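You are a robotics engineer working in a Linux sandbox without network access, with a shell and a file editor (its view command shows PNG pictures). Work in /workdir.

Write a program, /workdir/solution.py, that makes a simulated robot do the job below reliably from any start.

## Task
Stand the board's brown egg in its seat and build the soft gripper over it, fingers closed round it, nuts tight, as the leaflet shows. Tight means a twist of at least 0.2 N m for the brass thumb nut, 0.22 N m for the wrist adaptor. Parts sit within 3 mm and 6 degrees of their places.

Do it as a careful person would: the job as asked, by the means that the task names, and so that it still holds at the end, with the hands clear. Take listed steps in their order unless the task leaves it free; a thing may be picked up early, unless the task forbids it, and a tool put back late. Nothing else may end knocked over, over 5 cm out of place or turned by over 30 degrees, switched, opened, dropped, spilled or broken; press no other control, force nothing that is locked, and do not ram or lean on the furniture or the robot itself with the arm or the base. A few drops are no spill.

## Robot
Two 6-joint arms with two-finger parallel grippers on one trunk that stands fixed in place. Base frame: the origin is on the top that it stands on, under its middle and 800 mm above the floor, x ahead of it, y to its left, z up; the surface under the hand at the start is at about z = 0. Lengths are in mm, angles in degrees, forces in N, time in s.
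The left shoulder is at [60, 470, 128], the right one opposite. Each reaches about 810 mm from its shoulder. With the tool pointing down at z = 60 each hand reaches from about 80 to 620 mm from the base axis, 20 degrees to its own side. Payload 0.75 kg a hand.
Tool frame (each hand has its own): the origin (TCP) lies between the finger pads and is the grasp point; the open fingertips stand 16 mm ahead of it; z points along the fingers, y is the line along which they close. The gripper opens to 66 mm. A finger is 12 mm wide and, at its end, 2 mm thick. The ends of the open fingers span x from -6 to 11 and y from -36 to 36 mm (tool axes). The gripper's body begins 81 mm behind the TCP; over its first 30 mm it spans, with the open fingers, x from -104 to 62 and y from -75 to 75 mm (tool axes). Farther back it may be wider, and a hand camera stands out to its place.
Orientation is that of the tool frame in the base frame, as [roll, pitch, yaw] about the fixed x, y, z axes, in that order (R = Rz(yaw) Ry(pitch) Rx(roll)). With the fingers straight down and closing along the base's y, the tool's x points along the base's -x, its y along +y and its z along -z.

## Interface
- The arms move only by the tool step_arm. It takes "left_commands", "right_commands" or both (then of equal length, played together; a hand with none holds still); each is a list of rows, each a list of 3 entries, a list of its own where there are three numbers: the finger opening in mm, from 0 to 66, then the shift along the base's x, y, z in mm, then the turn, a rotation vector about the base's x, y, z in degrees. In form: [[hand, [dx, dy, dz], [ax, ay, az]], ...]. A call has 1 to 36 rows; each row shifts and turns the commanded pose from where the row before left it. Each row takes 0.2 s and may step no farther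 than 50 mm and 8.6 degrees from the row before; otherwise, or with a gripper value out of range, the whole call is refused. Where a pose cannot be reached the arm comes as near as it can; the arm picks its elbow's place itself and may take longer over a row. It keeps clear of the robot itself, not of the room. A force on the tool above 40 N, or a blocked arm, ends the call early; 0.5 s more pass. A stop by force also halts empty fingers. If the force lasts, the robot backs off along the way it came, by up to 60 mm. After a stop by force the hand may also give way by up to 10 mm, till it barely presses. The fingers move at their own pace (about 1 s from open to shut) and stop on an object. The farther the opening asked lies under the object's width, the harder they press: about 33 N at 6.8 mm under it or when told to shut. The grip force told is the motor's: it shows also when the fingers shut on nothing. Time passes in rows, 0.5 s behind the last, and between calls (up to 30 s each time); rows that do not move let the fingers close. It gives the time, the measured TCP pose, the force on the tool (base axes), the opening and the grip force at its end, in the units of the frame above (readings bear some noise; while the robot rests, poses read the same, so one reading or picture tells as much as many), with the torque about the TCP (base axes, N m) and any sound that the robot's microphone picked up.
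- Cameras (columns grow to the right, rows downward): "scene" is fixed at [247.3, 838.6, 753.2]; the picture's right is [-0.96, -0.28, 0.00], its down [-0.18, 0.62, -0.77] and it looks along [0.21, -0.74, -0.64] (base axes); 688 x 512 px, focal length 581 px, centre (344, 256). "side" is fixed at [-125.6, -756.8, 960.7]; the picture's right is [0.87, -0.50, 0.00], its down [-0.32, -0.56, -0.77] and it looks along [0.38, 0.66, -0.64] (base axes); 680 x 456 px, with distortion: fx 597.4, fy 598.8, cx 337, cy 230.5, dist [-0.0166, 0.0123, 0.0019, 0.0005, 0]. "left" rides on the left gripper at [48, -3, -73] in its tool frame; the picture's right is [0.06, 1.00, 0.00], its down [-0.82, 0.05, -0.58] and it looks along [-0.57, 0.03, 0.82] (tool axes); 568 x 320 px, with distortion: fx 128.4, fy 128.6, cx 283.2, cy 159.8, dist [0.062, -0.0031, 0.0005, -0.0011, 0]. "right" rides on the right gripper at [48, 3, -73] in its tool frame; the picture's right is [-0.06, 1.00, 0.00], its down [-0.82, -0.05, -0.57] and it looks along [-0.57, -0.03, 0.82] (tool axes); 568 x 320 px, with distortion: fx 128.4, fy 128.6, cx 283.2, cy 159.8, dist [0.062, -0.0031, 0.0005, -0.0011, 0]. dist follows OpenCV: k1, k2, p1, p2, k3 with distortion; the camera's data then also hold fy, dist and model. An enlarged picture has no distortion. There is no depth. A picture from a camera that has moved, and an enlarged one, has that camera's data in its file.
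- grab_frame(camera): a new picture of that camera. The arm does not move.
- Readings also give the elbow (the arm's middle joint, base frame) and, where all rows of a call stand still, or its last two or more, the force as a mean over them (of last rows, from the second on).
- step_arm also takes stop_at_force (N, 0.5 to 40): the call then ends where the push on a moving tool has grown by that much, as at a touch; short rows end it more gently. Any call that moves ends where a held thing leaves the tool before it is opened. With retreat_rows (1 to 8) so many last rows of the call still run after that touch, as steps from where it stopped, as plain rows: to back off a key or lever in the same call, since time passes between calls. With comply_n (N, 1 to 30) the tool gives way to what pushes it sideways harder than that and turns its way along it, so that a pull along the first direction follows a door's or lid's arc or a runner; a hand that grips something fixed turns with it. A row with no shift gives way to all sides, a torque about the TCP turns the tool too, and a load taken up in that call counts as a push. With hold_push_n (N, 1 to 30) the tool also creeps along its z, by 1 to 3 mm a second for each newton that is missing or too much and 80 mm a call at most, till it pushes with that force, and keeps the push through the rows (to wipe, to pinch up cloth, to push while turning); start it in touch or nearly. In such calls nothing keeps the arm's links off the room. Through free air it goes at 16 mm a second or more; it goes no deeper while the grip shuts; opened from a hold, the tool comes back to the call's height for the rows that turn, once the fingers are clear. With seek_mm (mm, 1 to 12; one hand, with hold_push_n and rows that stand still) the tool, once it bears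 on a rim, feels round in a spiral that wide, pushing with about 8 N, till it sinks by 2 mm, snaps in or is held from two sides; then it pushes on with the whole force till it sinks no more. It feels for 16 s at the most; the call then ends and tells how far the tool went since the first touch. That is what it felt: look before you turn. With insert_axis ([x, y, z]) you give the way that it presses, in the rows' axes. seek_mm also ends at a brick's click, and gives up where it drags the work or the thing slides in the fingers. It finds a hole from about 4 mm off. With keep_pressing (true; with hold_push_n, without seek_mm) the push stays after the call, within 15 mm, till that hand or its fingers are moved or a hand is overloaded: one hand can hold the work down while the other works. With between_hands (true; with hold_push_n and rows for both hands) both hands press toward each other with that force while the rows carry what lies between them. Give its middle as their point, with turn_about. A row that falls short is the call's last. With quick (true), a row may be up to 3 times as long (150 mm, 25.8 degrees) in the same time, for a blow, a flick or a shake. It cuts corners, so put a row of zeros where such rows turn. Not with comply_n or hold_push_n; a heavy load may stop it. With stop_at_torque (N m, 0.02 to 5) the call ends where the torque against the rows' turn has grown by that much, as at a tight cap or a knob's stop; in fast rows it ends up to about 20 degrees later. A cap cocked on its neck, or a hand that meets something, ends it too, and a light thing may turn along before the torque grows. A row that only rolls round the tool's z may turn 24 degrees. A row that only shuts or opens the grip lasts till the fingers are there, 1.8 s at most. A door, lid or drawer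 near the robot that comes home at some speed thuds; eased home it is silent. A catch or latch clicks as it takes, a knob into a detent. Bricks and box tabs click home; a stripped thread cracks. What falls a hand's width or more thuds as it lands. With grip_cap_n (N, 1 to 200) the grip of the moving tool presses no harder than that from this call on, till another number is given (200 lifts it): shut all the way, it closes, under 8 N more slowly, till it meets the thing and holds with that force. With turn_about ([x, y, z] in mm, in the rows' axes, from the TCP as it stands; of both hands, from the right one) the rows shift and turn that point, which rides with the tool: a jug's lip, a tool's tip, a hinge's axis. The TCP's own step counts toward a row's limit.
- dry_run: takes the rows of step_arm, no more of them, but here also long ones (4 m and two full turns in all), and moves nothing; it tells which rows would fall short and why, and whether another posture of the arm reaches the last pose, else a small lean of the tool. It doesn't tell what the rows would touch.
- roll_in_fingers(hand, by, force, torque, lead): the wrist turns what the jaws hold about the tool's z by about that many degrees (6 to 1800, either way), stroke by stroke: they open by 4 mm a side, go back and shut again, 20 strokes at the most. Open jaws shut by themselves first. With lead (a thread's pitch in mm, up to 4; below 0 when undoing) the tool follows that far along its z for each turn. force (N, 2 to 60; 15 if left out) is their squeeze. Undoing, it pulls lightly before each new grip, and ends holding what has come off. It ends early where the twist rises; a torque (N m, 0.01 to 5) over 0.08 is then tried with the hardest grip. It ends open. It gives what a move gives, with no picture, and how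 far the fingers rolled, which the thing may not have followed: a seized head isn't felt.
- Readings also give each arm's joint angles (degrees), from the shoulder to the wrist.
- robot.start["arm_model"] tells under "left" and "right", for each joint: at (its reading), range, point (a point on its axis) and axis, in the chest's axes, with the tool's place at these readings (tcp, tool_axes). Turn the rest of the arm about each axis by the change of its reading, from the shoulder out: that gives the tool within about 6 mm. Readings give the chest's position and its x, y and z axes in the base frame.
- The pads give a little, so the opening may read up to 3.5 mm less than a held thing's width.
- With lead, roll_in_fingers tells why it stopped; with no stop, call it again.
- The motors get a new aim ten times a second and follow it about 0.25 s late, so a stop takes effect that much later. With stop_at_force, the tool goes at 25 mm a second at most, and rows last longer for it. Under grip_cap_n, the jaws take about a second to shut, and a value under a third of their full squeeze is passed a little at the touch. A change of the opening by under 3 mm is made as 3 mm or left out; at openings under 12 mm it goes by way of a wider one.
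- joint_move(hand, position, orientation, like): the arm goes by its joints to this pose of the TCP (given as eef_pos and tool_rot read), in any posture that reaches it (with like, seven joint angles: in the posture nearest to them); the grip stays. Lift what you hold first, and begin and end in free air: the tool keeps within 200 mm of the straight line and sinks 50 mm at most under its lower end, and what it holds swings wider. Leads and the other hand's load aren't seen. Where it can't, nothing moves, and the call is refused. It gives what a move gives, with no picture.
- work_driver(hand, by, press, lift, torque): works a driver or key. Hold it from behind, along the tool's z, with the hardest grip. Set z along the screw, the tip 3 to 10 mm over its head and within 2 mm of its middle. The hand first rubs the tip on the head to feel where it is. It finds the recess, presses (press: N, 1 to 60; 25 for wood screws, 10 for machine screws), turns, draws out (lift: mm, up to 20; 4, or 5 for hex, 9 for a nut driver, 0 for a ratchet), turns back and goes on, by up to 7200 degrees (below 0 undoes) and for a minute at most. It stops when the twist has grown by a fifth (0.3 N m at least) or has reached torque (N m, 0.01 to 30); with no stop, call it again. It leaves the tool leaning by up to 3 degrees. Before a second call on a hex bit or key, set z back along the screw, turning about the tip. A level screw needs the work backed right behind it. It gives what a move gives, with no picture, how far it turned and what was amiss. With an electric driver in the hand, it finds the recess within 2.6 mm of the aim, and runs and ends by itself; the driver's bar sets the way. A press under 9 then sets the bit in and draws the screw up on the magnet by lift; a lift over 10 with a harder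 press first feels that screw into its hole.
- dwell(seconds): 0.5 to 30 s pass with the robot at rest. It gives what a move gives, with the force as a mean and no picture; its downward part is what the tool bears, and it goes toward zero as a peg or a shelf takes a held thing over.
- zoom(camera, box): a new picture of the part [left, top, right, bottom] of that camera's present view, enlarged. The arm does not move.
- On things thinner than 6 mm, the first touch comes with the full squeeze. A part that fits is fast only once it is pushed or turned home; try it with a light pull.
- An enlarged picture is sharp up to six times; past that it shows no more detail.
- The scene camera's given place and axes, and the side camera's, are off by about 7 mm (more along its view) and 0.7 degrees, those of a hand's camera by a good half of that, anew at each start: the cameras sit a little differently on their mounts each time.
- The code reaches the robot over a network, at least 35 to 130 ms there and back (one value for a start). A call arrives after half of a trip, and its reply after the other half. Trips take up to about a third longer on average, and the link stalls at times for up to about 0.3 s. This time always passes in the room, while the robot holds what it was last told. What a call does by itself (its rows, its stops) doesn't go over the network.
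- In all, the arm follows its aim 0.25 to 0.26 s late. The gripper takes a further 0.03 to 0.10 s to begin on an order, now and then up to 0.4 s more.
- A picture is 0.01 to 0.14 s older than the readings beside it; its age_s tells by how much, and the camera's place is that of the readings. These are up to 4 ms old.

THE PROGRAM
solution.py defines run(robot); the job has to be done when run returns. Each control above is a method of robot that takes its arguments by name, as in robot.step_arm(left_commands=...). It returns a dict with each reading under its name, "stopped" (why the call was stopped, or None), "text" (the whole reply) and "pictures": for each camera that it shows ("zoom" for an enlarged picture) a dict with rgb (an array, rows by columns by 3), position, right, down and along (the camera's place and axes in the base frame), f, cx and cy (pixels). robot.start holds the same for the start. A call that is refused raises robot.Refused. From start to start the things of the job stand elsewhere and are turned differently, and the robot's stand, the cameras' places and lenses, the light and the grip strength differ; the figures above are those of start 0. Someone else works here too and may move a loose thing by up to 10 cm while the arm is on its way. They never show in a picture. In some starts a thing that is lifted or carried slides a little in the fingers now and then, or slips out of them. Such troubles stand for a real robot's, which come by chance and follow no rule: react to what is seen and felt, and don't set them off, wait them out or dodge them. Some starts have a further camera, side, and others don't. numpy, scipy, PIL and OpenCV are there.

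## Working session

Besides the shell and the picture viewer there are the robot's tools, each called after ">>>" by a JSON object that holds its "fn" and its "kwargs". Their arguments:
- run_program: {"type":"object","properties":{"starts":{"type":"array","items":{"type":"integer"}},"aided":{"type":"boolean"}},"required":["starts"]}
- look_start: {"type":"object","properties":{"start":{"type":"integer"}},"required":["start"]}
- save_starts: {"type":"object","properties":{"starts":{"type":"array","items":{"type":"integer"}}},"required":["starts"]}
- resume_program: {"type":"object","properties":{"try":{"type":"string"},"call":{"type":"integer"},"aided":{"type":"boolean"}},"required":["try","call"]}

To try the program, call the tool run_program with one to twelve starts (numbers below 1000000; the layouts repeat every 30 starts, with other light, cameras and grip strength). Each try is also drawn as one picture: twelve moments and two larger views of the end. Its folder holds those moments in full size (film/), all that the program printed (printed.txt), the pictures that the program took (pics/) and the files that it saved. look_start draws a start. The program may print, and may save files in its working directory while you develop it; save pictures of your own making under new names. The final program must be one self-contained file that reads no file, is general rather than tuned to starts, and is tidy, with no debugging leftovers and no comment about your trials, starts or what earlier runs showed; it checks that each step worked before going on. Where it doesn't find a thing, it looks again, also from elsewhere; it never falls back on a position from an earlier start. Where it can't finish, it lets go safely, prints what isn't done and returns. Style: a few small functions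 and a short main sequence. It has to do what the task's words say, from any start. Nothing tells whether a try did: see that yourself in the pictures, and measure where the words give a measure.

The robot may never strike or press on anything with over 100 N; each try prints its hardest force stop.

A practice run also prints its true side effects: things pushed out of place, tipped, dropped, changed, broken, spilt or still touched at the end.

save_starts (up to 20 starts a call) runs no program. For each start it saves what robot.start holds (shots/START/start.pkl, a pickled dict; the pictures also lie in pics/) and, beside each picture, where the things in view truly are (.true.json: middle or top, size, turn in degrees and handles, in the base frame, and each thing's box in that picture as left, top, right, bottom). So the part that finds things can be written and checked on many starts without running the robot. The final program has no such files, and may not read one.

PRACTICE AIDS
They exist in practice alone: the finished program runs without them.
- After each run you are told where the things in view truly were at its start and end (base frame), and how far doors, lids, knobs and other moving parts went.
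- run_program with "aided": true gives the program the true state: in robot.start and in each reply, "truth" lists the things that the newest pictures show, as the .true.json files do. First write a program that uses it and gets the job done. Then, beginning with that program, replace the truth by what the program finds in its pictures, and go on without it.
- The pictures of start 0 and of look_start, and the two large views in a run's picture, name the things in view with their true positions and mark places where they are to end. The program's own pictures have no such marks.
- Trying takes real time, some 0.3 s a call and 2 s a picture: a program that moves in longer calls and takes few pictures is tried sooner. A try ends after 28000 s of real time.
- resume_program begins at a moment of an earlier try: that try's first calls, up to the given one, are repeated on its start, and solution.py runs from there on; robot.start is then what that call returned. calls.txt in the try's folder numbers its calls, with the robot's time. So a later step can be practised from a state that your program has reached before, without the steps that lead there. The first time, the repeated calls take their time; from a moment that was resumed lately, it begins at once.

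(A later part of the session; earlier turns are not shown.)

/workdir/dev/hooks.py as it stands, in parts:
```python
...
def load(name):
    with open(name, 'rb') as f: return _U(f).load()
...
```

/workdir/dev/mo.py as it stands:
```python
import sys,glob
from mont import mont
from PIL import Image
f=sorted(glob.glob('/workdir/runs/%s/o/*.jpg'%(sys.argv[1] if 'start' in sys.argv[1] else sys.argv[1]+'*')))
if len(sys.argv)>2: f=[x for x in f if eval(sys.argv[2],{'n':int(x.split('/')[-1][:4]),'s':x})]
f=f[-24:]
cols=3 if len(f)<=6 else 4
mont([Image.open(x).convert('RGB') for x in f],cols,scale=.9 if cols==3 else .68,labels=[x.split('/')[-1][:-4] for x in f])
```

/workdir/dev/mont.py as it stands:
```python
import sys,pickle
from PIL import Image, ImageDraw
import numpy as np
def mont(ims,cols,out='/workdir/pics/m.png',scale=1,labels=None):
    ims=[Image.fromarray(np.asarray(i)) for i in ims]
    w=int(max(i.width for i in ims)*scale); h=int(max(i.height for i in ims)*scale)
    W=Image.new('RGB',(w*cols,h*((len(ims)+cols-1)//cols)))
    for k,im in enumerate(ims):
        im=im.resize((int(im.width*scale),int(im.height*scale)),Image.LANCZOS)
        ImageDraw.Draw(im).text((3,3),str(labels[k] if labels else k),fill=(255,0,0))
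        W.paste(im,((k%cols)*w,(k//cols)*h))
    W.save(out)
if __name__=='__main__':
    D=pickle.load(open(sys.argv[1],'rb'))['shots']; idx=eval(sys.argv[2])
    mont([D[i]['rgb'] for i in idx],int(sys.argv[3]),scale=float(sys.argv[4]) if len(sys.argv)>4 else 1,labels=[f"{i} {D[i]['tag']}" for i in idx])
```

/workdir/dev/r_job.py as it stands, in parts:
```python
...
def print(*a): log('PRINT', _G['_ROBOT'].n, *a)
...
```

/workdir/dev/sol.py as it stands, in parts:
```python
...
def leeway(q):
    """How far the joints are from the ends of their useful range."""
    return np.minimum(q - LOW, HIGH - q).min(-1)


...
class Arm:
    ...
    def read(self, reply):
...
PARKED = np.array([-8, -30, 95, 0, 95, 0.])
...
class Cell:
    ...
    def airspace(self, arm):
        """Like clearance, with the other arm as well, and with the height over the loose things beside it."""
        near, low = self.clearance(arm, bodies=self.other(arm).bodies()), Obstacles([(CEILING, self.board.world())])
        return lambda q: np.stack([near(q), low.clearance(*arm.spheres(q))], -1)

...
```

```bash
cd /workdir; f(){ awk "/^FIT $2/,/^FIT $3/" runs/043_start$1/log.txt | grep -vE "see .* (board|stand) True|identify" | cut -c1-180 | sed 's/doubt \[[^]]*\]//' | grep -vE "see .* True" | head -$4; echo; }; f 63 "seat 1" egg 8; f 65 manifold adaptor 14; f 69 adaptor coupling 10; f 73 manifold adaptor 30;  f 88 manifold adaptor 16
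```

```text
FIT seat 1
    endwise seat 2 16.2
    endwise seat 2 16.2
confirm seat calls 37-43 t 104 cpu 3.3 [-92.4 191.7  15.7] tilt 3
easiest calls 43-43 t 104 cpu 0.3 seat [-92.4 191.7  15.7] tilt 3 left theta 70 tilt 67 rest None
pick seat calls 43-56 t 119 cpu 1.1 back 50 width 34.0 off [ 0.5  0.  -0.4  0.   0.8 -0.1]
draw_out calls 56-60 t 121 cpu 0.6 
bring calls 60-60 SETBACK the left arm has no free way

FIT manifold 1
confirm manifold calls 922-928 t 949 cpu 3.1 [-154.2 -175.9   -6.3] tilt 19
easiest calls 928-928 t 949 cpu 0.1 manifold [-154.2 -175.9   -6.3] tilt 19 right theta 30 tilt 49 rest None
pick manifold calls 928-939 t 964 cpu 0.9 back 50 width 20.8 off [ 0.4 -0.1  0.1 -0.2  0.3  0.4]
draw_out calls 939-943 t 966 cpu 0.4 
bring calls 943-943 SETBACK the right arm has no free way
PRINT 943 Once more: the right arm has no free way.
draw_out calls 948-951 t 971 cpu 0.2 
bring calls 951-960 t 987 cpu 2.4 
release calls 965-971 t 995 cpu 0.0 
put_down calls 951-971 t 995 cpu 2.4 
unload calls 947-971 t 995 cpu 3.0 
recover calls 943-971 t 995 cpu 3.5 
confirm manifold calls 971-971 SETBACK the right arm has no free way

FIT adaptor 1
confirm adaptor calls 923-929 t 959 cpu 3.2 [ -74.9 -284.2   17.4] tilt 0
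easiest calls 929-929 t 959 cpu 0.2 adaptor [ -74.9 -284.2   17.4] tilt 0 right theta 30 tilt 30 rest None
pick adaptor calls 929-940 t 974 cpu 1.5 back 50 width 41.5 off [-0.1 -0.1 -2.  -0.3  0.8  0.1]
draw_out calls 940-944 t 976 cpu 0.4 
bring calls 944-944 SETBACK the right arm has no free way
PRINT 944 Once more: the right arm has no free way.
draw_out calls 949-953 t 982 cpu 0.1 
bring calls 953-953 SETBACK the right arm has no free way
put_down calls 953-953 SETBACK the right arm has no free way

FIT manifold 1
confirm manifold calls 1104-1110 t 1147 cpu 3.3 [  26.3 -258.3    6.8] tilt 1
easiest calls 1110-1110 t 1147 cpu 0.1 manifold [  26.3 -258.3    6.8] tilt 1 left theta 30 tilt 29 rest None
pick manifold calls 1110-1126 t 1169 cpu 0.5 back 50 width 20.7 off [ 0.8 -0.5  3.7 -1.6  1.6  0.7]
draw_out calls 1126-1130 t 1171 cpu 0.3 
bring calls 1130-1138 t 1178 cpu 0.6 
    align 1138-1157 [-0.  -0.2  0.4 -0.7  0.4 -0. ] 
    enter True 0.1,-0.3,0.5|-4  0.6,0.2,0.7|-1  0.7,0.4,-2.2|1  0.1,-0.2,-4.4|-1  0.0,-0.2,-4.5|-1  -0.3,-0.4,-6.9|-0
    press 1164 4 {} went [ -1.1   0.  -12. ] err [-0.6 -1.   9.2 -0.4 -0.3 -0.4] F [ 2.8 -0.7  6.1] mean [5.33, -2.64, 3.85] w 20.7 t 1.7 
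    press 1165 4 {} went [ 0.5 -0.1 -1.8] err [-0.1 -0.6  7.3 -0.3 -0.5 -0.3] F [ 3.8 -1.7  5.7] mean [3.92, -2.01, 6.13] w 20.7 t 1.8 
    press 1166 4 {} went [-0.2 -0.1 -2.1] err [-0.1 -0.7  5.2 -0.1 -0.6 -0.3] F [ 3.9 -2.8  7.4] mean [4.03, -2.29, 6.33] w 20.7 t 1.7 
    press 1167 4 {} went [-0.1  0.2 -0.9] err [-0.3 -0.8  4.2 -0.1 -0.7 -0.3] F [ 3.8 -1.4  7.2] mean [4.09, -2.15, 6.69] w 20.7 t 1.8 
    press 1168 4 {} went [-0.   0.  -0.4] err [-0.3 -0.7  3.8 -0.2 -0.7 -0.4] F [ 5.  -1.3  6.1] mean [4.08, -2.14, 6.68] w 20.7 t 1.7 
    press 1169 4 {} went [-0.3 -0.2 -0.7] err [-0.3 -1.1  3.2 -0.1 -0.7 -0.4] F [ 3.1 -1.8  6.5] mean [3.87, -2.04, 6.82] w 20.7 t 1.8 
    press 1170 12 {} went [ 0.4 -0.5 -6.8] err [ 0.7 -0.9 -4.2  0.2 -1.7 -0.4] F [ 0.7  1.  12.9] mean [2.29, -1.34, 9.38] w 21.0 t 1.7 
    press 1171 12 {} went [ 0.1 -0.2 -0.4] err [ 1.1 -0.7 -4.8  0.4 -2.2 -0.5] F [-0.6  1.  13.7] mean [0.02, 0.74, 13.52] w 21.0 t 1.8 
    holds 1173 True short 4.2 misfit 4.3 mm 9.9 deg
insert calls 1138-1173 t 1210 cpu 1.1 
release palm calls 1173-1179 t 1215 cpu 0.0 
    misfit 2.5 mm 9.9 deg [ 1.1 -0.1  2.6  2.  -9.7 -0.5]  stand [ 1.1 -4.8  1.2] board [368.1 243.6   0.5]
inspect manifold calls 1179-1190 SETBACK the manifold does not sit right
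PRINT 1190 Once more: the manifold does not sit right.
recover calls 1190-1194 t 1225 cpu 0.4 
confirm manifold calls 1194-1199 t 1229 cpu 1.1 [  2.6  -4.2 192.1] tilt 10
    holds 1199 True short 2.2 misfit 2.4 mm 9.8 deg
easiest calls 1199-1199 t 1229 cpu 0.1 manifold [  2.6  -4.2 192.1] tilt 10 left theta 20 tilt 25 rest None
pick manifold calls 1199-1212 t 1239 cpu 0.6 back 50 width 20.7 off [ 2.2  0.2 -0.2  0.7 -0.7 -0.4]
    holds 1212 True short 2.9 misfit 3.0 mm 9.9 deg
    press 1213 6 {} went [ 0.6 -0.9 -3.6] err [  0.4   1.9  -0.5  10.6  -4.5 119. ] F [-0.2 -1.2  9.3] mean [0.17, -1.25, 6.81] w 20.7 t 1.7 
    press 1214 6 {} went [ 0.1 -0.  -0.4] err [  0.5   2.   -0.7  10.4  -4.7 119.1] F [ 0.4 -1.6  8.6] mean [0.39, -1.75, 9.13] w 20.7 t 1.8 

FIT manifold 1
confirm manifold calls 1147-1153 t 1165 cpu 2.7 [-155.7  -42.5  -10.1] tilt 11
easiest calls 1153-1153 t 1165 cpu 0.1 manifold [-155.7  -42.5  -10.1] tilt 11 left theta 20 tilt 31 rest None
pick manifold calls 1153-1165 t 1182 cpu 0.7 back 50 width 20.8 off [ 1.6  0.2 -0.   0.4 -0.  -0.6]
draw_out calls 1165-1169 t 1185 cpu 0.4 
bring calls 1169-1177 t 1193 cpu 0.7 
    align 1177-1187 [ 0.2  0.1 -1.  -0.7  0.   0.2] 
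    enter True 0.1,0.1,-0.8|-5  0.2,-0.3,-5.1|1  0.1,-0.3,-5.2|-1  -0.0,-0.2,-9.0|0
    press 1192 4 {} went [ -0.2   0.1 -10.3] err [-0.1 -0.2  8.8 -1.2  0.2  0. ] F [ 5.9 -8.8  5.9] mean [6.12, -9.51, 5.39] w 20.8 t 1.8 
    press 1193 4 {} went [-0.2  0.2 -1.9] err [-0.   0.1  6.8 -1.3  0.2  0. ] F [ 4.6 -7.1  5.2] mean [5.67, -8.26, 6.27] w 20.8 t 1.7 
    press 1194 4 {} went [-0.3 -0.3 -2.7] err [-0.5  0.2  4.1 -1.4  0.3 -0. ] F [ 6.3 -9.3  7.2] mean [4.91, -7.66, 7.5] w 20.8 t 1.8 
    press 1195 4 {} went [ 0.2  0.3 -1. ] err [-0.1  0.1  3.  -1.5  0.2  0. ] F [ 5.1 -6.6  7.1] mean [4.84, -7.38, 7.09] w 20.8 t 1.8 
    press 1196 4 {} went [-0.3 -0.2 -1.2] err [-0.4  0.2  1.8 -1.5  0.2 -0.1] F [ 4.5 -7.5  7.7] mean [4.56, -7.37, 7.42] w 20.8 t 1.8 
    press 1197 4 {} went [ 0.1 -0.  -1.2] err [-0.3  0.2  0.6 -1.5  0.2 -0.1] F [ 4.6 -7.1  7.4] mean [4.6, -7.06, 7.63] w 20.8 t 1.7 
    press 1198 12 {} went [-0.2 -0.  -5.8] err [-0.7 -0.1 -5.9 -2.6  0.9 -0.1] F [ 4.2 -5.3 11.2] mean [4.83, -7.06, 10.02] w 20.8 t 1.8 
    press 1199 12 {} went [ 0.1 -0.  -0.2] err [-0.8 -0.4 -6.5 -3.2  1.3 -0.2] F [ 3.1 -3.9 14.3] mean [3.97, -4.78, 13.41] w 20.8 t 1.8 
```

```bash
cd /workdir; f(){ awk "/^FIT $2/,/^FIT $3/" runs/043_start$1/log.txt | grep -vE "see .* (board|stand) True|identify" | cut -c1-200 | sed 's/doubt \[[^]]*\]//' | grep -vE "see .* True" | head -$4; echo; }; f 70 "palm 1" "finger 1" 40; f 85 "nut 1" "nut 2" 36
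```

```text
FIT palm 1
confirm palm calls 39-46 t 108 cpu 7.7 [ 79.9 246.7   7. ] tilt 0
easiest calls 46-46 t 108 cpu 0.1 palm [ 79.9 246.7   7. ] tilt 0 left theta 15 tilt 15 rest None
pick palm calls 46-58 t 126 cpu 1.1 back 50 width 16.9 off [-0.2  0.5 -1.4  1.9 -0.4  0.3]
draw_out calls 58-62 t 129 cpu 0.9 
bring calls 62-70 t 142 cpu 1.3 
    align 70-73 [ 0.4  0.3 -0.6  0.1 -0.4  0.4] 
    enter False 0.6,-0.1,-1.8|-1  0.1,-1.2,-1.9|-1  0.5,-1.0,-2.7|-2  1.1,-0.6,-3.9|2  1.1,-0.7,-3.9|-1  1.0,-0.3,-3.9|1  0.6,0.1,-4.1|2  0.6,0.2,-4.1|1  0.5,0.1,-4.1|1  0.3,0.2,-4.4|2  0.3,0.2,-4.6|2
    press 86 3 {'seek_mm': 3} went [-0.1  1.2 -2.4] err [-1.   0.6 17.9  3.7 -0.1 -0.5] F [-3.6  3.2 -3.9] mean [-0.12, -0.62, 6.13] w 16.8 t 14.0 (left hand): it sank and bears again, or is held from
    press 87 3 {} went [ 0.5 -0.5 -0.8] err [-0.8  1.5 17.1  4.1 -0.2 -0.4] F [-0.2  0.5  4.3] mean [0.16, -0.1, 4.64] w 16.8 t 1.8 
    press 88 3 {} went [ 0.1 -0.1  0.1] err [-0.7  1.7 17.2  4.2 -0.2 -0.4] F [ 0.3 -0.1  6. ] mean [0.66, -0.29, 5.88] w 16.8 t 1.9 
    holds 90 False short 18.1 misfit 18.2 mm 6.0 deg
    align 92-101 [-0.2 -0.1  1.1 -0.3 -0.6  0.1] 
    enter False 0.2,0.5,1.2|-4  -0.1,1.2,-1.7|-1  -0.3,1.6,-3.6|2  -0.8,0.2,-3.7|1  -1.0,-0.1,-3.8|3  -1.0,-0.1,-3.8|3  0.5,-0.6,-3.5|-2  0.7,-0.4,-3.3|-4  0.7,0.2,-3.9|-2  1.1,1.8,-4.4|5  1.1,2.0,-4.
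    press 114 3 {'seek_mm': 3} went [ 0.8 -2.2 -1.9] err [ 2.7  3.9 19.   0.7 -0.8 -0. ] F [ 0.2 -1.1  4.8] mean [0.7, -0.63, 5.89] w 16.9 t 15.0 (left hand): it sank and bears again, or is held from 
    press 115 3 {} went [-0.   0.1 -0.1] err [ 2.6  3.9 18.9  0.7 -0.8 -0.1] F [ 1.8 -1.3  5.3] mean [1.75, -1.83, 6.16] w 16.9 t 1.9 
    holds 117 False short 19.3 misfit 19.8 mm 2.7 deg
    align 119-129 [-0.1  0.2  0.4  0.2 -1.5  0.5] 
    enter False -0.0,0.3,0.4|-1  -0.2,0.3,-2.3|1  -0.2,0.3,-2.3|0  -0.2,-1.5,-3.4|-3  -0.4,-1.1,-3.5|-2  -0.0,0.4,-4.3|3  0.0,0.5,-4.5|3  0.0,0.5,-4.5|2  0.1,0.4,-4.6|3  -0.0,0.1,-4.3|-0  -0.1,-0.0,-4
    press 142 3 {'seek_mm': 3} went [ 1.3 -1.8 -2.7] err [ 1.4  2.5 18.2  1.7 -2.4  0.6] F [-0.5  0.7  2.5] mean [0.23, 0.61, 6.44] w 16.7 t 13.4 (left hand): it sank and bears again, or is held from 
    press 143 3 {} went [ 0.4 -1.  -0.4] err [ 2.2  3.5 17.8  2.1 -2.6  0.6] F [ 2.4 -0.7  5.2] mean [1.98, -2.04, 5.62] w 16.7 t 1.9 
    press 144 3 {} went [ 0.1  0.  -0. ] err [ 2.1  3.7 17.8  2.2 -2.6  0.6] F [ 3.1 -2.2  5.6] mean [2.44, -2.55, 6.2] w 16.7 t 1.8 
    holds 146 False short 21.2 misfit 21.6 mm 3.5 deg
insert calls 70-148 SETBACK the palm does not go home
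PRINT 148 Once more: the palm does not go home.
draw_out calls 153-161 t 259 cpu 0.2 
bring calls 161-169 t 271 cpu 2.1 
release calls 174-180 t 282 cpu 0.1 
put_down calls 161-180 t 282 cpu 2.3 
unload calls 152-180 t 282 cpu 2.7 
recover calls 148-180 t 282 cpu 4.1 
confirm palm calls 180-186 t 288 cpu 5.0 [114.7 269.8   7.1] tilt 0
easiest calls 186-186 t 288 cpu 0.2 palm [114.7 269.8   7.1] tilt 0 left theta 15 tilt 15 rest None
pick palm calls 186-198 t 304 cpu 0.9 back 50 width 16.8 off [ 0.4 -0.  -0.1 -0.2 -0.1 -0.1]
draw_out calls 198-202 t 307 cpu 1.2 
bring calls 202-210 t 316 cpu 1.1 
    holds 210 False short 23.0 misfit 23.1 mm 0.4 deg
    align 210-217 [ 0.4 -0.2 -0.3 -0.3 -0.   0.2] 
    enter True 0.0,1.0,-0.2|-4  0.1,1.0,-0.2|-3  -0.5,1.1,-1.2|-0  -0.3,0.4,-1.6|-3  -0.3,0.2,-2.6|4  -0.4,0.2,-2.5|2  -0.5,0.2,-2.3|4  0.7,-0.1,-3.7|-0  0.9,-0.4,-4.1|-3  0.6,-0.4,-4.1|-2  0.4,-0.2,-
    press 229 5 {} went [  0.2   0.1 -17. ] err [ 0.3 -0.4  0.8 -0.6  0.8  0.3] F [ 0.8 -1.6  5.2] mean [1.08, -1.61, 2.33] w 16.8 t 1.8 

FIT nut 1
easiest calls 257-257 t 332 cpu 1.2 nut [-30.3 213.2   6.9] tilt 1 left theta 40 tilt 40 rest None
confirm nut calls 257-263 t 341 cpu 3.7 [-29.5 213.3   7. ] tilt 2
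easiest calls 263-263 t 341 cpu 0.5 nut [-29.5 213.3   7. ] tilt 2 left theta 40 tilt 38 rest None
pick nut calls 263-277 t 357 cpu 1.3 back 50 width 24.8 off [ 0.3  0.1 -0.9  0.5 -1.   0.1]
draw_out calls 277-281 t 360 cpu 0.7 
bring calls 281-289 t 368 cpu 1.2 
    holds 289 False short 12.7 misfit 12.8 mm 0.7 deg
    align 289-309 [-0.5 -0.2  0.7 -1.3  0.1  0.1] 
    enter True -0.1,0.1,-3.2|-0  0.0,0.3,-6.2|-0
    press 312 2 {} went [ 0.4 -0.2 -5.5] err [-0.1 -0.4  5.5 -1.5  0.6  0.4] F [ 5.2 -6.1  3.5] mean [5.87, -7.09, 3.49] w 24.8 t 1.7 
    press 313 2 {} went [-0.   0.  -0.1] err [-0.1 -0.4  5.4 -1.5  0.6  0.4] F [ 6.  -7.4  4.8] mean [6.37, -7.55, 4.96] w 24.8 t 1.8 
    holds 315 True short 5.3 misfit 5.3 mm 0.8 deg
insert calls 289-315 t 388 cpu 2.0 
release calls 315-321 t 394 cpu 0.0 
    stroke left worth 0.6 lean 40 angle 30
    stroke right worth 5.5 lean 17 angle 82
    wind 337 t 417 [-0.4,-0.5,6.7 F-10,-10,-0 T-0.04/-0.06 w24.4] -> [-2.6,3.4,10.4 F-11,-13,-16 T0.10/0.20 w24.4] tilt 3.4 stand [-0.6  0.3  0.1] h 167.3 
    wind 345 t 427 [0.5,-2.2,7.1 F2,3,1 T0.08/0.06 w24.6] -> [-1.4,-0.6,7.1 F-8,-14,-2 T0.05/0.15 w24.6] tilt 1.4 stand [ 3.1 -2.2 -1.2] h 167.1 
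    wind 352 t 437 [2.6,-1.8,5.8 F12,11,4 T0.05/0.07 w24.4] -> [-0.1,0.6,5.3 F-4,-6,-0 T0.06/0.14 w24.4] tilt 1.5 stand [ 2.6 -2.7 -1.7] h 166.7 
    wind 358 t 447 [0.8,-0.4,7.0 F-12,-10,-0 T0.02/-0.03 w24.8] -> [-5.8,8.0,16.9 F-4,-4,-9 T0.04/0.12 w24.9] tilt 4.0 stand [ 3.1 -2.5 -1.7] h 166.6 
   see 360 right palm False score 0.23 seen 193 sur 4 / score 0.26 seen 193 sur 3 / score 0.27 seen 192 sur 1 step [-7.7 -1.1 -1.1  1.1 -0.7 -4.5] 
   see 360 right stand None score 0.19 seen 84 sur 1 / score 0.44 seen 97 sur 25 step [ 8.6  6.6  1.3  0.2 -0.1  4.2] 
   see 360 right nut False score 0.32 seen 124 sur 9 step [-0.7 -2.2  0.5  0.   0.  -0.3] 
   STOP 365 stopped in row 1 (right hand): the held thing left the tool; the commanded pose is now the measured one
screw nut calls 321-365 SETBACK the right hand met something
PRINT 365 Once more: the right hand met something.
   see 368 scene palm False score 0.10 seen 360 sur 0 / score 0.15 seen 320 sur 9 / score 0.32 seen 135 sur 30 / score 0.29 seen 93 sur 5 step [ 34.8 -69.8  -2.9   2.6   4.5 -12.1] doubt [0.7 0.6 0.7 
   see 368 scene stand False score 0.13 seen 185 sur 2 / score 0.19 seen 172 sur 6 / score 0.23 seen 78 sur 10 / score 0.55 seen 122 sur 6 step [ -8.3 -98.1   0.6   0.   -0.4  -8.2] doubt [0.7 0.8 0.7
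   see 369 side palm False score 0.25 seen 377 sur 1 / score 0.29 seen 384 sur 10 / score 0.30 seen 380 sur 4 / score 0.46 seen 285 sur 4 step [ 28.3 -53.9  -7.1   5.1  -5.2  -1.9] doubt [0.6 0.6 0.5 
   see 369 side stand False score 0.31 seen 288 sur 2 / score 0.31 seen 294 sur 1 / score 0.37 seen 281 sur 5 / score 0.59 seen 182 sur 10 step [  -8.6 -105.6    0.4   -2.     1.2   -2.9] doubt [0.7 0
recover calls 365-369 t 458 cpu 9.6 
   see 371 right palm False score 0.26 seen 276 sur 10 / score 0.30 seen 277 sur 4 / score 0.36 seen 265 sur 5 step [ 8.9 21.9 -0.2 -2.2  1.   1.1] 
   see 371 right stand False score 0.30 seen 75 sur 0 / score 0.41 seen 72 sur 9 step [ 5.8 -2.4 -0.   0.  -0.1  2.3] 
   see 374 right palm False score 0.34 seen 177 sur 5 / score 0.38 seen 178 sur 4 / score 0.42 seen 180 sur 1 step [ 0.4 -9.5  0.5 -0.3  0.4 -0.7] 
   see 374 right stand None score 0.34 seen 42 sur 2 / score 0.38 seen 41 sur 2 step [ 0.7  1.7 -0.1 -0.  -0.   1.7] 
```

```bash
cd /workdir/dev; python3 mo.py 043_start70 '(66<n<76 or 88<n<102 or 205<n<236) and "palm" in s'; grep -E "see (7[0-3]|9[0-9]|21[0-7]) " ../runs/043_start70/log.txt | cut -c1-170;  awk "/^FIT palm 1/,/^FIT finger 2/" ../runs/043_start70/log.txt | grep -E "board \[|STOP|PRINT|False" | cut -c1-220 | tail -12
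```

```text
   see 71 left palm True score 0.81 seen 452 sur 0 step [ 0.  -0.1  0.  -0.1 -0.  -0. ] doubt [0.1 0.1 0.3 0.2 0.2 0.1]
   see 71 left stand True score 0.63 seen 31 sur 1 step [ 0.8  0.2  0.2 -0.  -0.1  0.1] doubt [1.1 0.9 0.6 0.2 0.2 0.3]
   see 73 left palm True score 0.81 seen 452 sur 0 step [ 0.  -0.   0.  -0.1 -0.   0. ] doubt [0.1 0.1 0.3 0.2 0.2 0.1]
   see 73 left stand True score 0.70 seen 26 sur 0 step [-0.1 -0.3  0.1 -0.1 -0.  -0. ] doubt [0.9 0.6 0.6 0.2 0.2 0.3]
   see 90 left palm True score 0.81 seen 453 sur 33 step [ 1.   0.2  0.2  0.7 -3.1  1.8] doubt [0.1 0.1 0.3 0.2 0.2 0.1]
   see 90 left stand True score 0.71 seen 24 sur 1 step [-0.8 -0.3  0.3 -0.1  0.   0.4] doubt [1.3 1.2 0.8 0.2 0.2 0.5]
   see 93 left palm True score 0.81 seen 454 sur 0 step [ 0.  -0.   0.1 -0.  -0.1  0.2] doubt [0.1 0.1 0.3 0.2 0.2 0.1]
   see 93 left stand True score 0.68 seen 26 sur 1 step [ 0.7 -0.3  0.4 -0.1 -0.1 -0.1] doubt [1.1 1.1 0.8 0.2 0.2 0.4]
   see 211 left palm True score 0.82 seen 375 sur 0 step [-0.  -0.   0.  -0.1  0.   0.1] doubt [0.2 0.1 0.2 0.2 0.2 0.2]
   see 211 left stand True score 0.82 seen 60 sur 0 step [-0.4 -0.  -0.2  0.   0.  -0. ] doubt [0.7 0.8 0.6 0.2 0.1 0.2]
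   see 217 left palm True score 0.83 seen 375 sur 0 step [-0.   0.  -0.   0.1  0.  -0. ] doubt [0.2 0.1 0.2 0.2 0.2 0.2]
   see 217 left stand True score 0.82 seen 58 sur 0 step [-0.  -0.1  0.1 -0.  -0.  -0. ] doubt [0.5 0.6 0.5 0.1 0.1 0.2]
   see 346 scene board False score 0.56 seen 680 sur 4 / score 0.56 seen 680 sur 4 / score 0.56 seen 680 sur 2 / score 0.57 seen 679 sur 0 step [ 6.5  3.6 -0.4  0.1  0.3 -0.2] doubt [5.2 5.3 1.  0.2 0.2 1.1]
   see 347 side board False score 0.58 seen 376 sur 3 / score 0.58 seen 376 sur 3 / score 0.58 seen 376 sur 3 / score 0.60 seen 374 sur 3 step [ 1.7  7.5 -0.1  0.9 -0.8 -1.3] doubt [5.2 5.3 1.2 0.2 0.2 1.1]
   see 354 right finger False score 0.41 seen 218 sur 13 / score 0.47 seen 181 sur 22 / score 0.60 seen 126 sur 11 step [ -3.8  -4.9  10.1 -27.7  19.1 -11.3] doubt [0.9 1.9 1.2 3.9 2.2 2. ]
   see 357 right board False score 0.29 seen 372 sur 4 / score 0.29 seen 374 sur 4 / score 0.31 seen 377 sur 13 step [ -9.5 -11.7   2.5  -0.9  -0.   -1.1] doubt [7.4 7.2 1.7 0.3 0.3 1.4]
   see 358 right finger False score 0.37 seen 140 sur 17 / score 0.37 seen 135 sur 7 / score 0.61 seen 67 sur 30 step [-14.8 -37.4   1.2 -29.7  12.9  -1.6] doubt [0.9 1.9 1.2 3.9 2.2 2. ]
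   see 358 right stand False score 0.30 seen 93 sur 2 / score 0.30 seen 94 sur 1 step [-0.5 -2.3 -1.  -0.1  0.  -0.1] doubt [1.5 1.1 1.6 0.2 0.2 0.2]
   see 358 right board False score 0.23 seen 470 sur 20 / score 0.23 seen 470 sur 20 / score 0.22 seen 394 sur 16 step [-4.9 -6.9  2.8 -0.4 -1.3  0.7] doubt [7.4 7.2 1.7 0.3 0.3 1.4]
    watch 358 None False [ 3.3 12.7 63.9 -0.3 -0.3  1. ] F [  6.7   0.2 -11.9] stand [-11.3 -37.5   5.5  -3.6   0.1  -4.5]
   see 363 right board False score 0.30 seen 364 sur 16 / score 0.30 seen 372 sur 30 / score 0.30 seen 371 sur 24 step [-21.   -8.2   7.5  -0.4  -0.1   0.6] doubt [7.4 7.2 1.7 0.3 0.3 1.4]
   see 364 right finger False score 0.33 seen 172 sur 20 / score 0.37 seen 155 sur 24 / score 0.50 seen 85 sur 21 step [-10.3 -17.4  14.4 -28.4  14.   -3.2] doubt [0.9 1.9 1.2 3.9 2.2 2. ]
   see 364 right board False score 0.28 seen 167 sur 11 / score 0.28 seen 165 sur 12 / score 0.33 seen 156 sur 11 step [15.8 -3.8 -3.4  0.2 -0.2 -2.6] doubt [7.4 7.1 1.3 0.3 0.3 1.4]
    watch 364 None False [ 6.4  6.  27.4 -0.9  0.8 -0.9] F [ 10.6   1.9 -13.9] stand [-11.4 -37.    5.4  -3.6   0.1  -4.7]
```

View /workdir/pics/m.png

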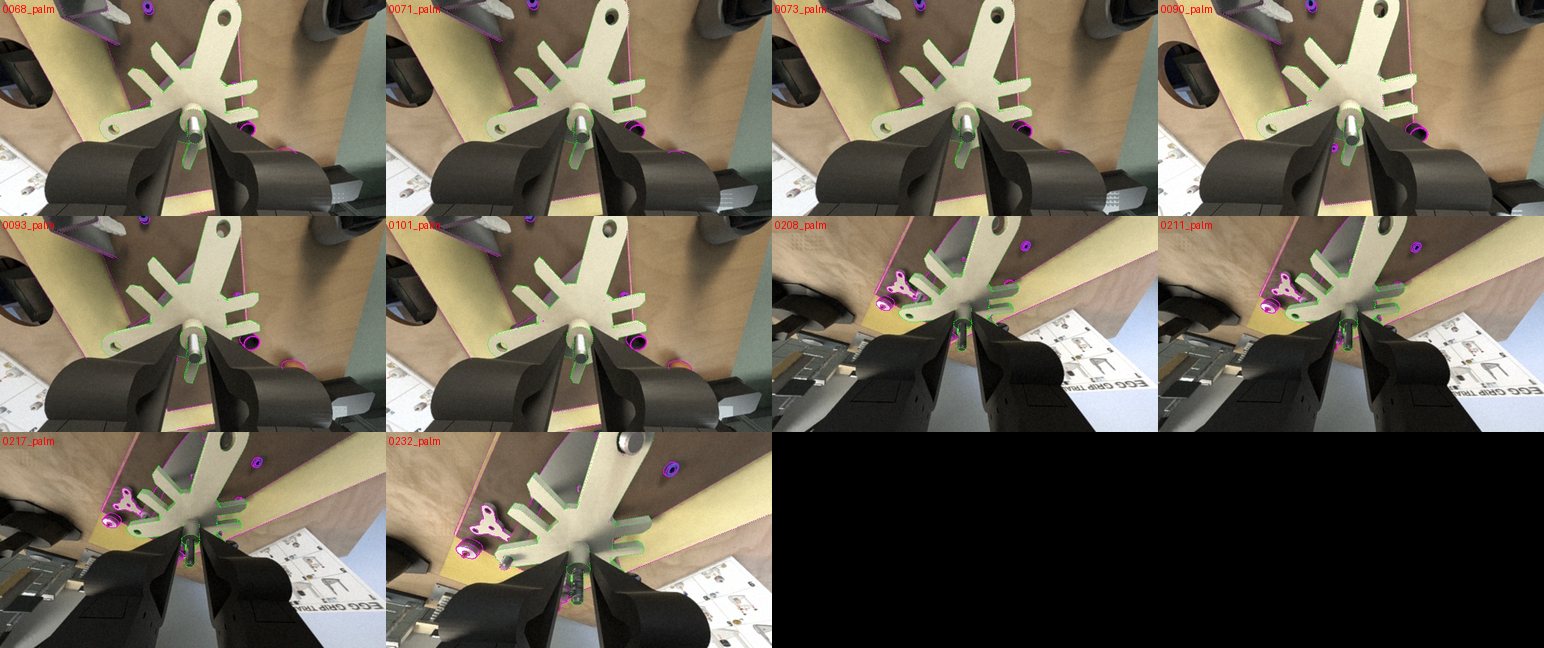

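```bash
cd /workdir/dev; export OMP_NUM_THREADS=1; awk "/^FIT finger 1/,/^PRINT 299/" ../runs/043_start70/log.txt | sed 's/doubt \[[^]]*\]//' | cut -c1-200 | tail -32; cat > t55.py <<'E'
from sol import *
exec(open('hooks.py').read())
for f in ('63/ck_60','65/ck_943','65/ck_971','69/ck_944'):
    c,_=load('../runs/043_start%s.pkl'%f); CELL=c
    for a in c.arms: print(f,a.name,a.q,'air',c.airspace(a)(a.q),'parked',c.airspace(a)(PARKED),'lee',leeway(a.q))
E
python3 t55.py
```

```text
   see 248 right stand True score 0.74 seen 113 sur 0 step [ 0.1 -0.1 -0.1 -0.   0.  -0. ] 
   see 249 right finger True score 0.78 seen 190 sur 3 step [ 0.3 -0.1 -0.5 -0.  -0.2  0.3] 
pick finger calls 240-254 t 360 cpu 1.2 back 50 width 17.8 off [-0.   0.5  1.1  1.6  0.4 -0.7]
   see 265 right finger True score 0.79 seen 184 sur 15 step [ 2.1 -0.  -4.3  0.9  2.8 -1.5] 
draw_out calls 254-265 t 369 cpu 0.7 
   see 267 right board True score 0.72 seen 212 sur 7 step [ 1.8  1.9  1.3  0.3  0.  -0.1] 
   see 267 right stand True score 0.79 seen 142 sur 1 step [-0.3 -0.3 -0.1 -0.1  0.1  0. ] 
   see 268 right finger True score 0.83 seen 105 sur 6 step [-0.1  0.1  0.3  0.3 -1.6 -0.1] 
   see 268 right stand True score 0.79 seen 129 sur 0 step [-0. -0. -0.  0.  0.  0.] 
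   see 268 right board True score 0.80 seen 172 sur 3 step [ 0.  -0.  -0.  -0.  -0.   0.1] 
    watch 268 None True [46.7  4.9  0.3  1.6 -2.7 -0.7] F [-4.  -4.4 -3. ] stand [-0.1 -1.1  0.2 -0.   0.   0.3]
   see 270 right board True score 0.75 seen 297 sur 4 step [ 1.   0.2  0.5  0.  -0.1 -0. ] 
   see 270 right stand True score 0.78 seen 106 sur 2 step [-0.3 -0.2 -0.1 -0.   0.   0. ] 
   see 271 right finger True score 0.82 seen 113 sur 1 step [ 0.1  0.1 -0.1  0.4  0.2  0. ] 
   see 271 right stand True score 0.76 seen 97 sur 1 step [-0.1 -0.1 -0.  -0.   0.   0. ] 
   see 271 right board True score 0.80 seen 168 sur 1 step [-0.1 -0.1 -0.1 -0.   0.   0. ] 
    watch 271 None True [42.4  3.4 -2.4  1.3 -1.2 -0.6] F [7.1 6.8 1.7] stand [-0.1 -1.2  0.2 -0.  -0.   0.3]
bring calls 265-275 t 383 cpu 1.1 
release calls 278-284 t 391 cpu 0.1 
put_down calls 265-284 t 391 cpu 1.1 
easiest calls 284-284 t 391 cpu 0.3 finger [  93.  -256.1  129.3] tilt 1 right theta 40 tilt 41 rest None
   see 286 right board True score 0.74 seen 282 sur 2 step [-0.2  0.1 -1.2 -0.  -0.   0.1] 
   see 286 right palm True score 0.76 seen 14 sur 0 step [-0. -0. -0.  0.  0.  0.] 
   see 286 right stand True score 0.78 seen 80 sur 0 step [ 0.3  0.2  0.1  0.   0.  -0.1] 
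   see 287 right finger True score 0.70 seen 128 sur 51 / score 0.75 seen 136 sur 14 step [ 0.8  6.8 -8.8 -0.3 -0.3  0.1] 
   see 291 right board True score 0.80 seen 289 sur 2 step [ 0.   0.9 -0.3 -0.   0.   0.1] 
   see 291 right palm True score 0.84 seen 22 sur 0 step [-0.1 -0.   0.2 -0.1 -0.   0. ] 
   see 291 right stand True score 0.81 seen 55 sur 0 step [ 0.  -0.  -0.1 -0.   0.  -0. ] 
   see 292 right finger True score 0.78 seen 141 sur 43 / score 0.78 seen 142 sur 8 step [-0.6 -5.9 -5.1 -2.1  0.7 -0.1] 
   STOP 299 stopped in row 1 (right hand): the force on the tool passed its limit at 46 N (the readings are from after the stop); the commanded pose is now the measured one
pick finger calls 284-299 SETBACK the right hand met something
PRINT 299 Once more: the right hand met something.
63/ck_60 left [ 85.5  39.4  85.2 -40.9 116.9 147.9] air [ 25.  -18.5] parked [25. 25.] lee 4.117389961380994
63/ck_60 right [ -7.3 -30.6  94.8  -0.6  95.1   0.6] air [25. 25.] parked [25. 25.] lee 25.947551117201456
65/ck_943 left [ -8.1 -30.1  94.4   0.3  95.6   0.4] air [25. 25.] parked [25. 25.] lee 25.403022328581386
65/ck_943 right [ 87.9  -7.4 145.6 -78.3  44.4 125. ] air [ -1.7 -25.8] parked [25. 25.] lee 12.096157727103247
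65/ck_971 left [ -8.1 -30.1  94.4   0.3  95.6   0.4] air [25. 25.] parked [25. 25.] lee 25.403022328581386
65/ck_971 right [  40.5   17.2   99.4   25.4   80.6 -124.3] air [8.7 1.9] parked [25. 25.] lee 40.38293424778175
69/ck_944 left [ -8.1 -30.9  94.6   0.2  95.5  -0.4] air [25. 25.] parked [25. 25.] lee 25.455220899243074
69/ck_944 right [ 62.   -0.9 123.8 -32.7  71.  116. ] air [11.   1.1] parked [25. 25.] lee 37.993931241344384
```

```bash
cd /workdir/dev; python3 mo.py 043_start70 '(240<n<300) and "finger" in s'
```

```text
(no output)
```

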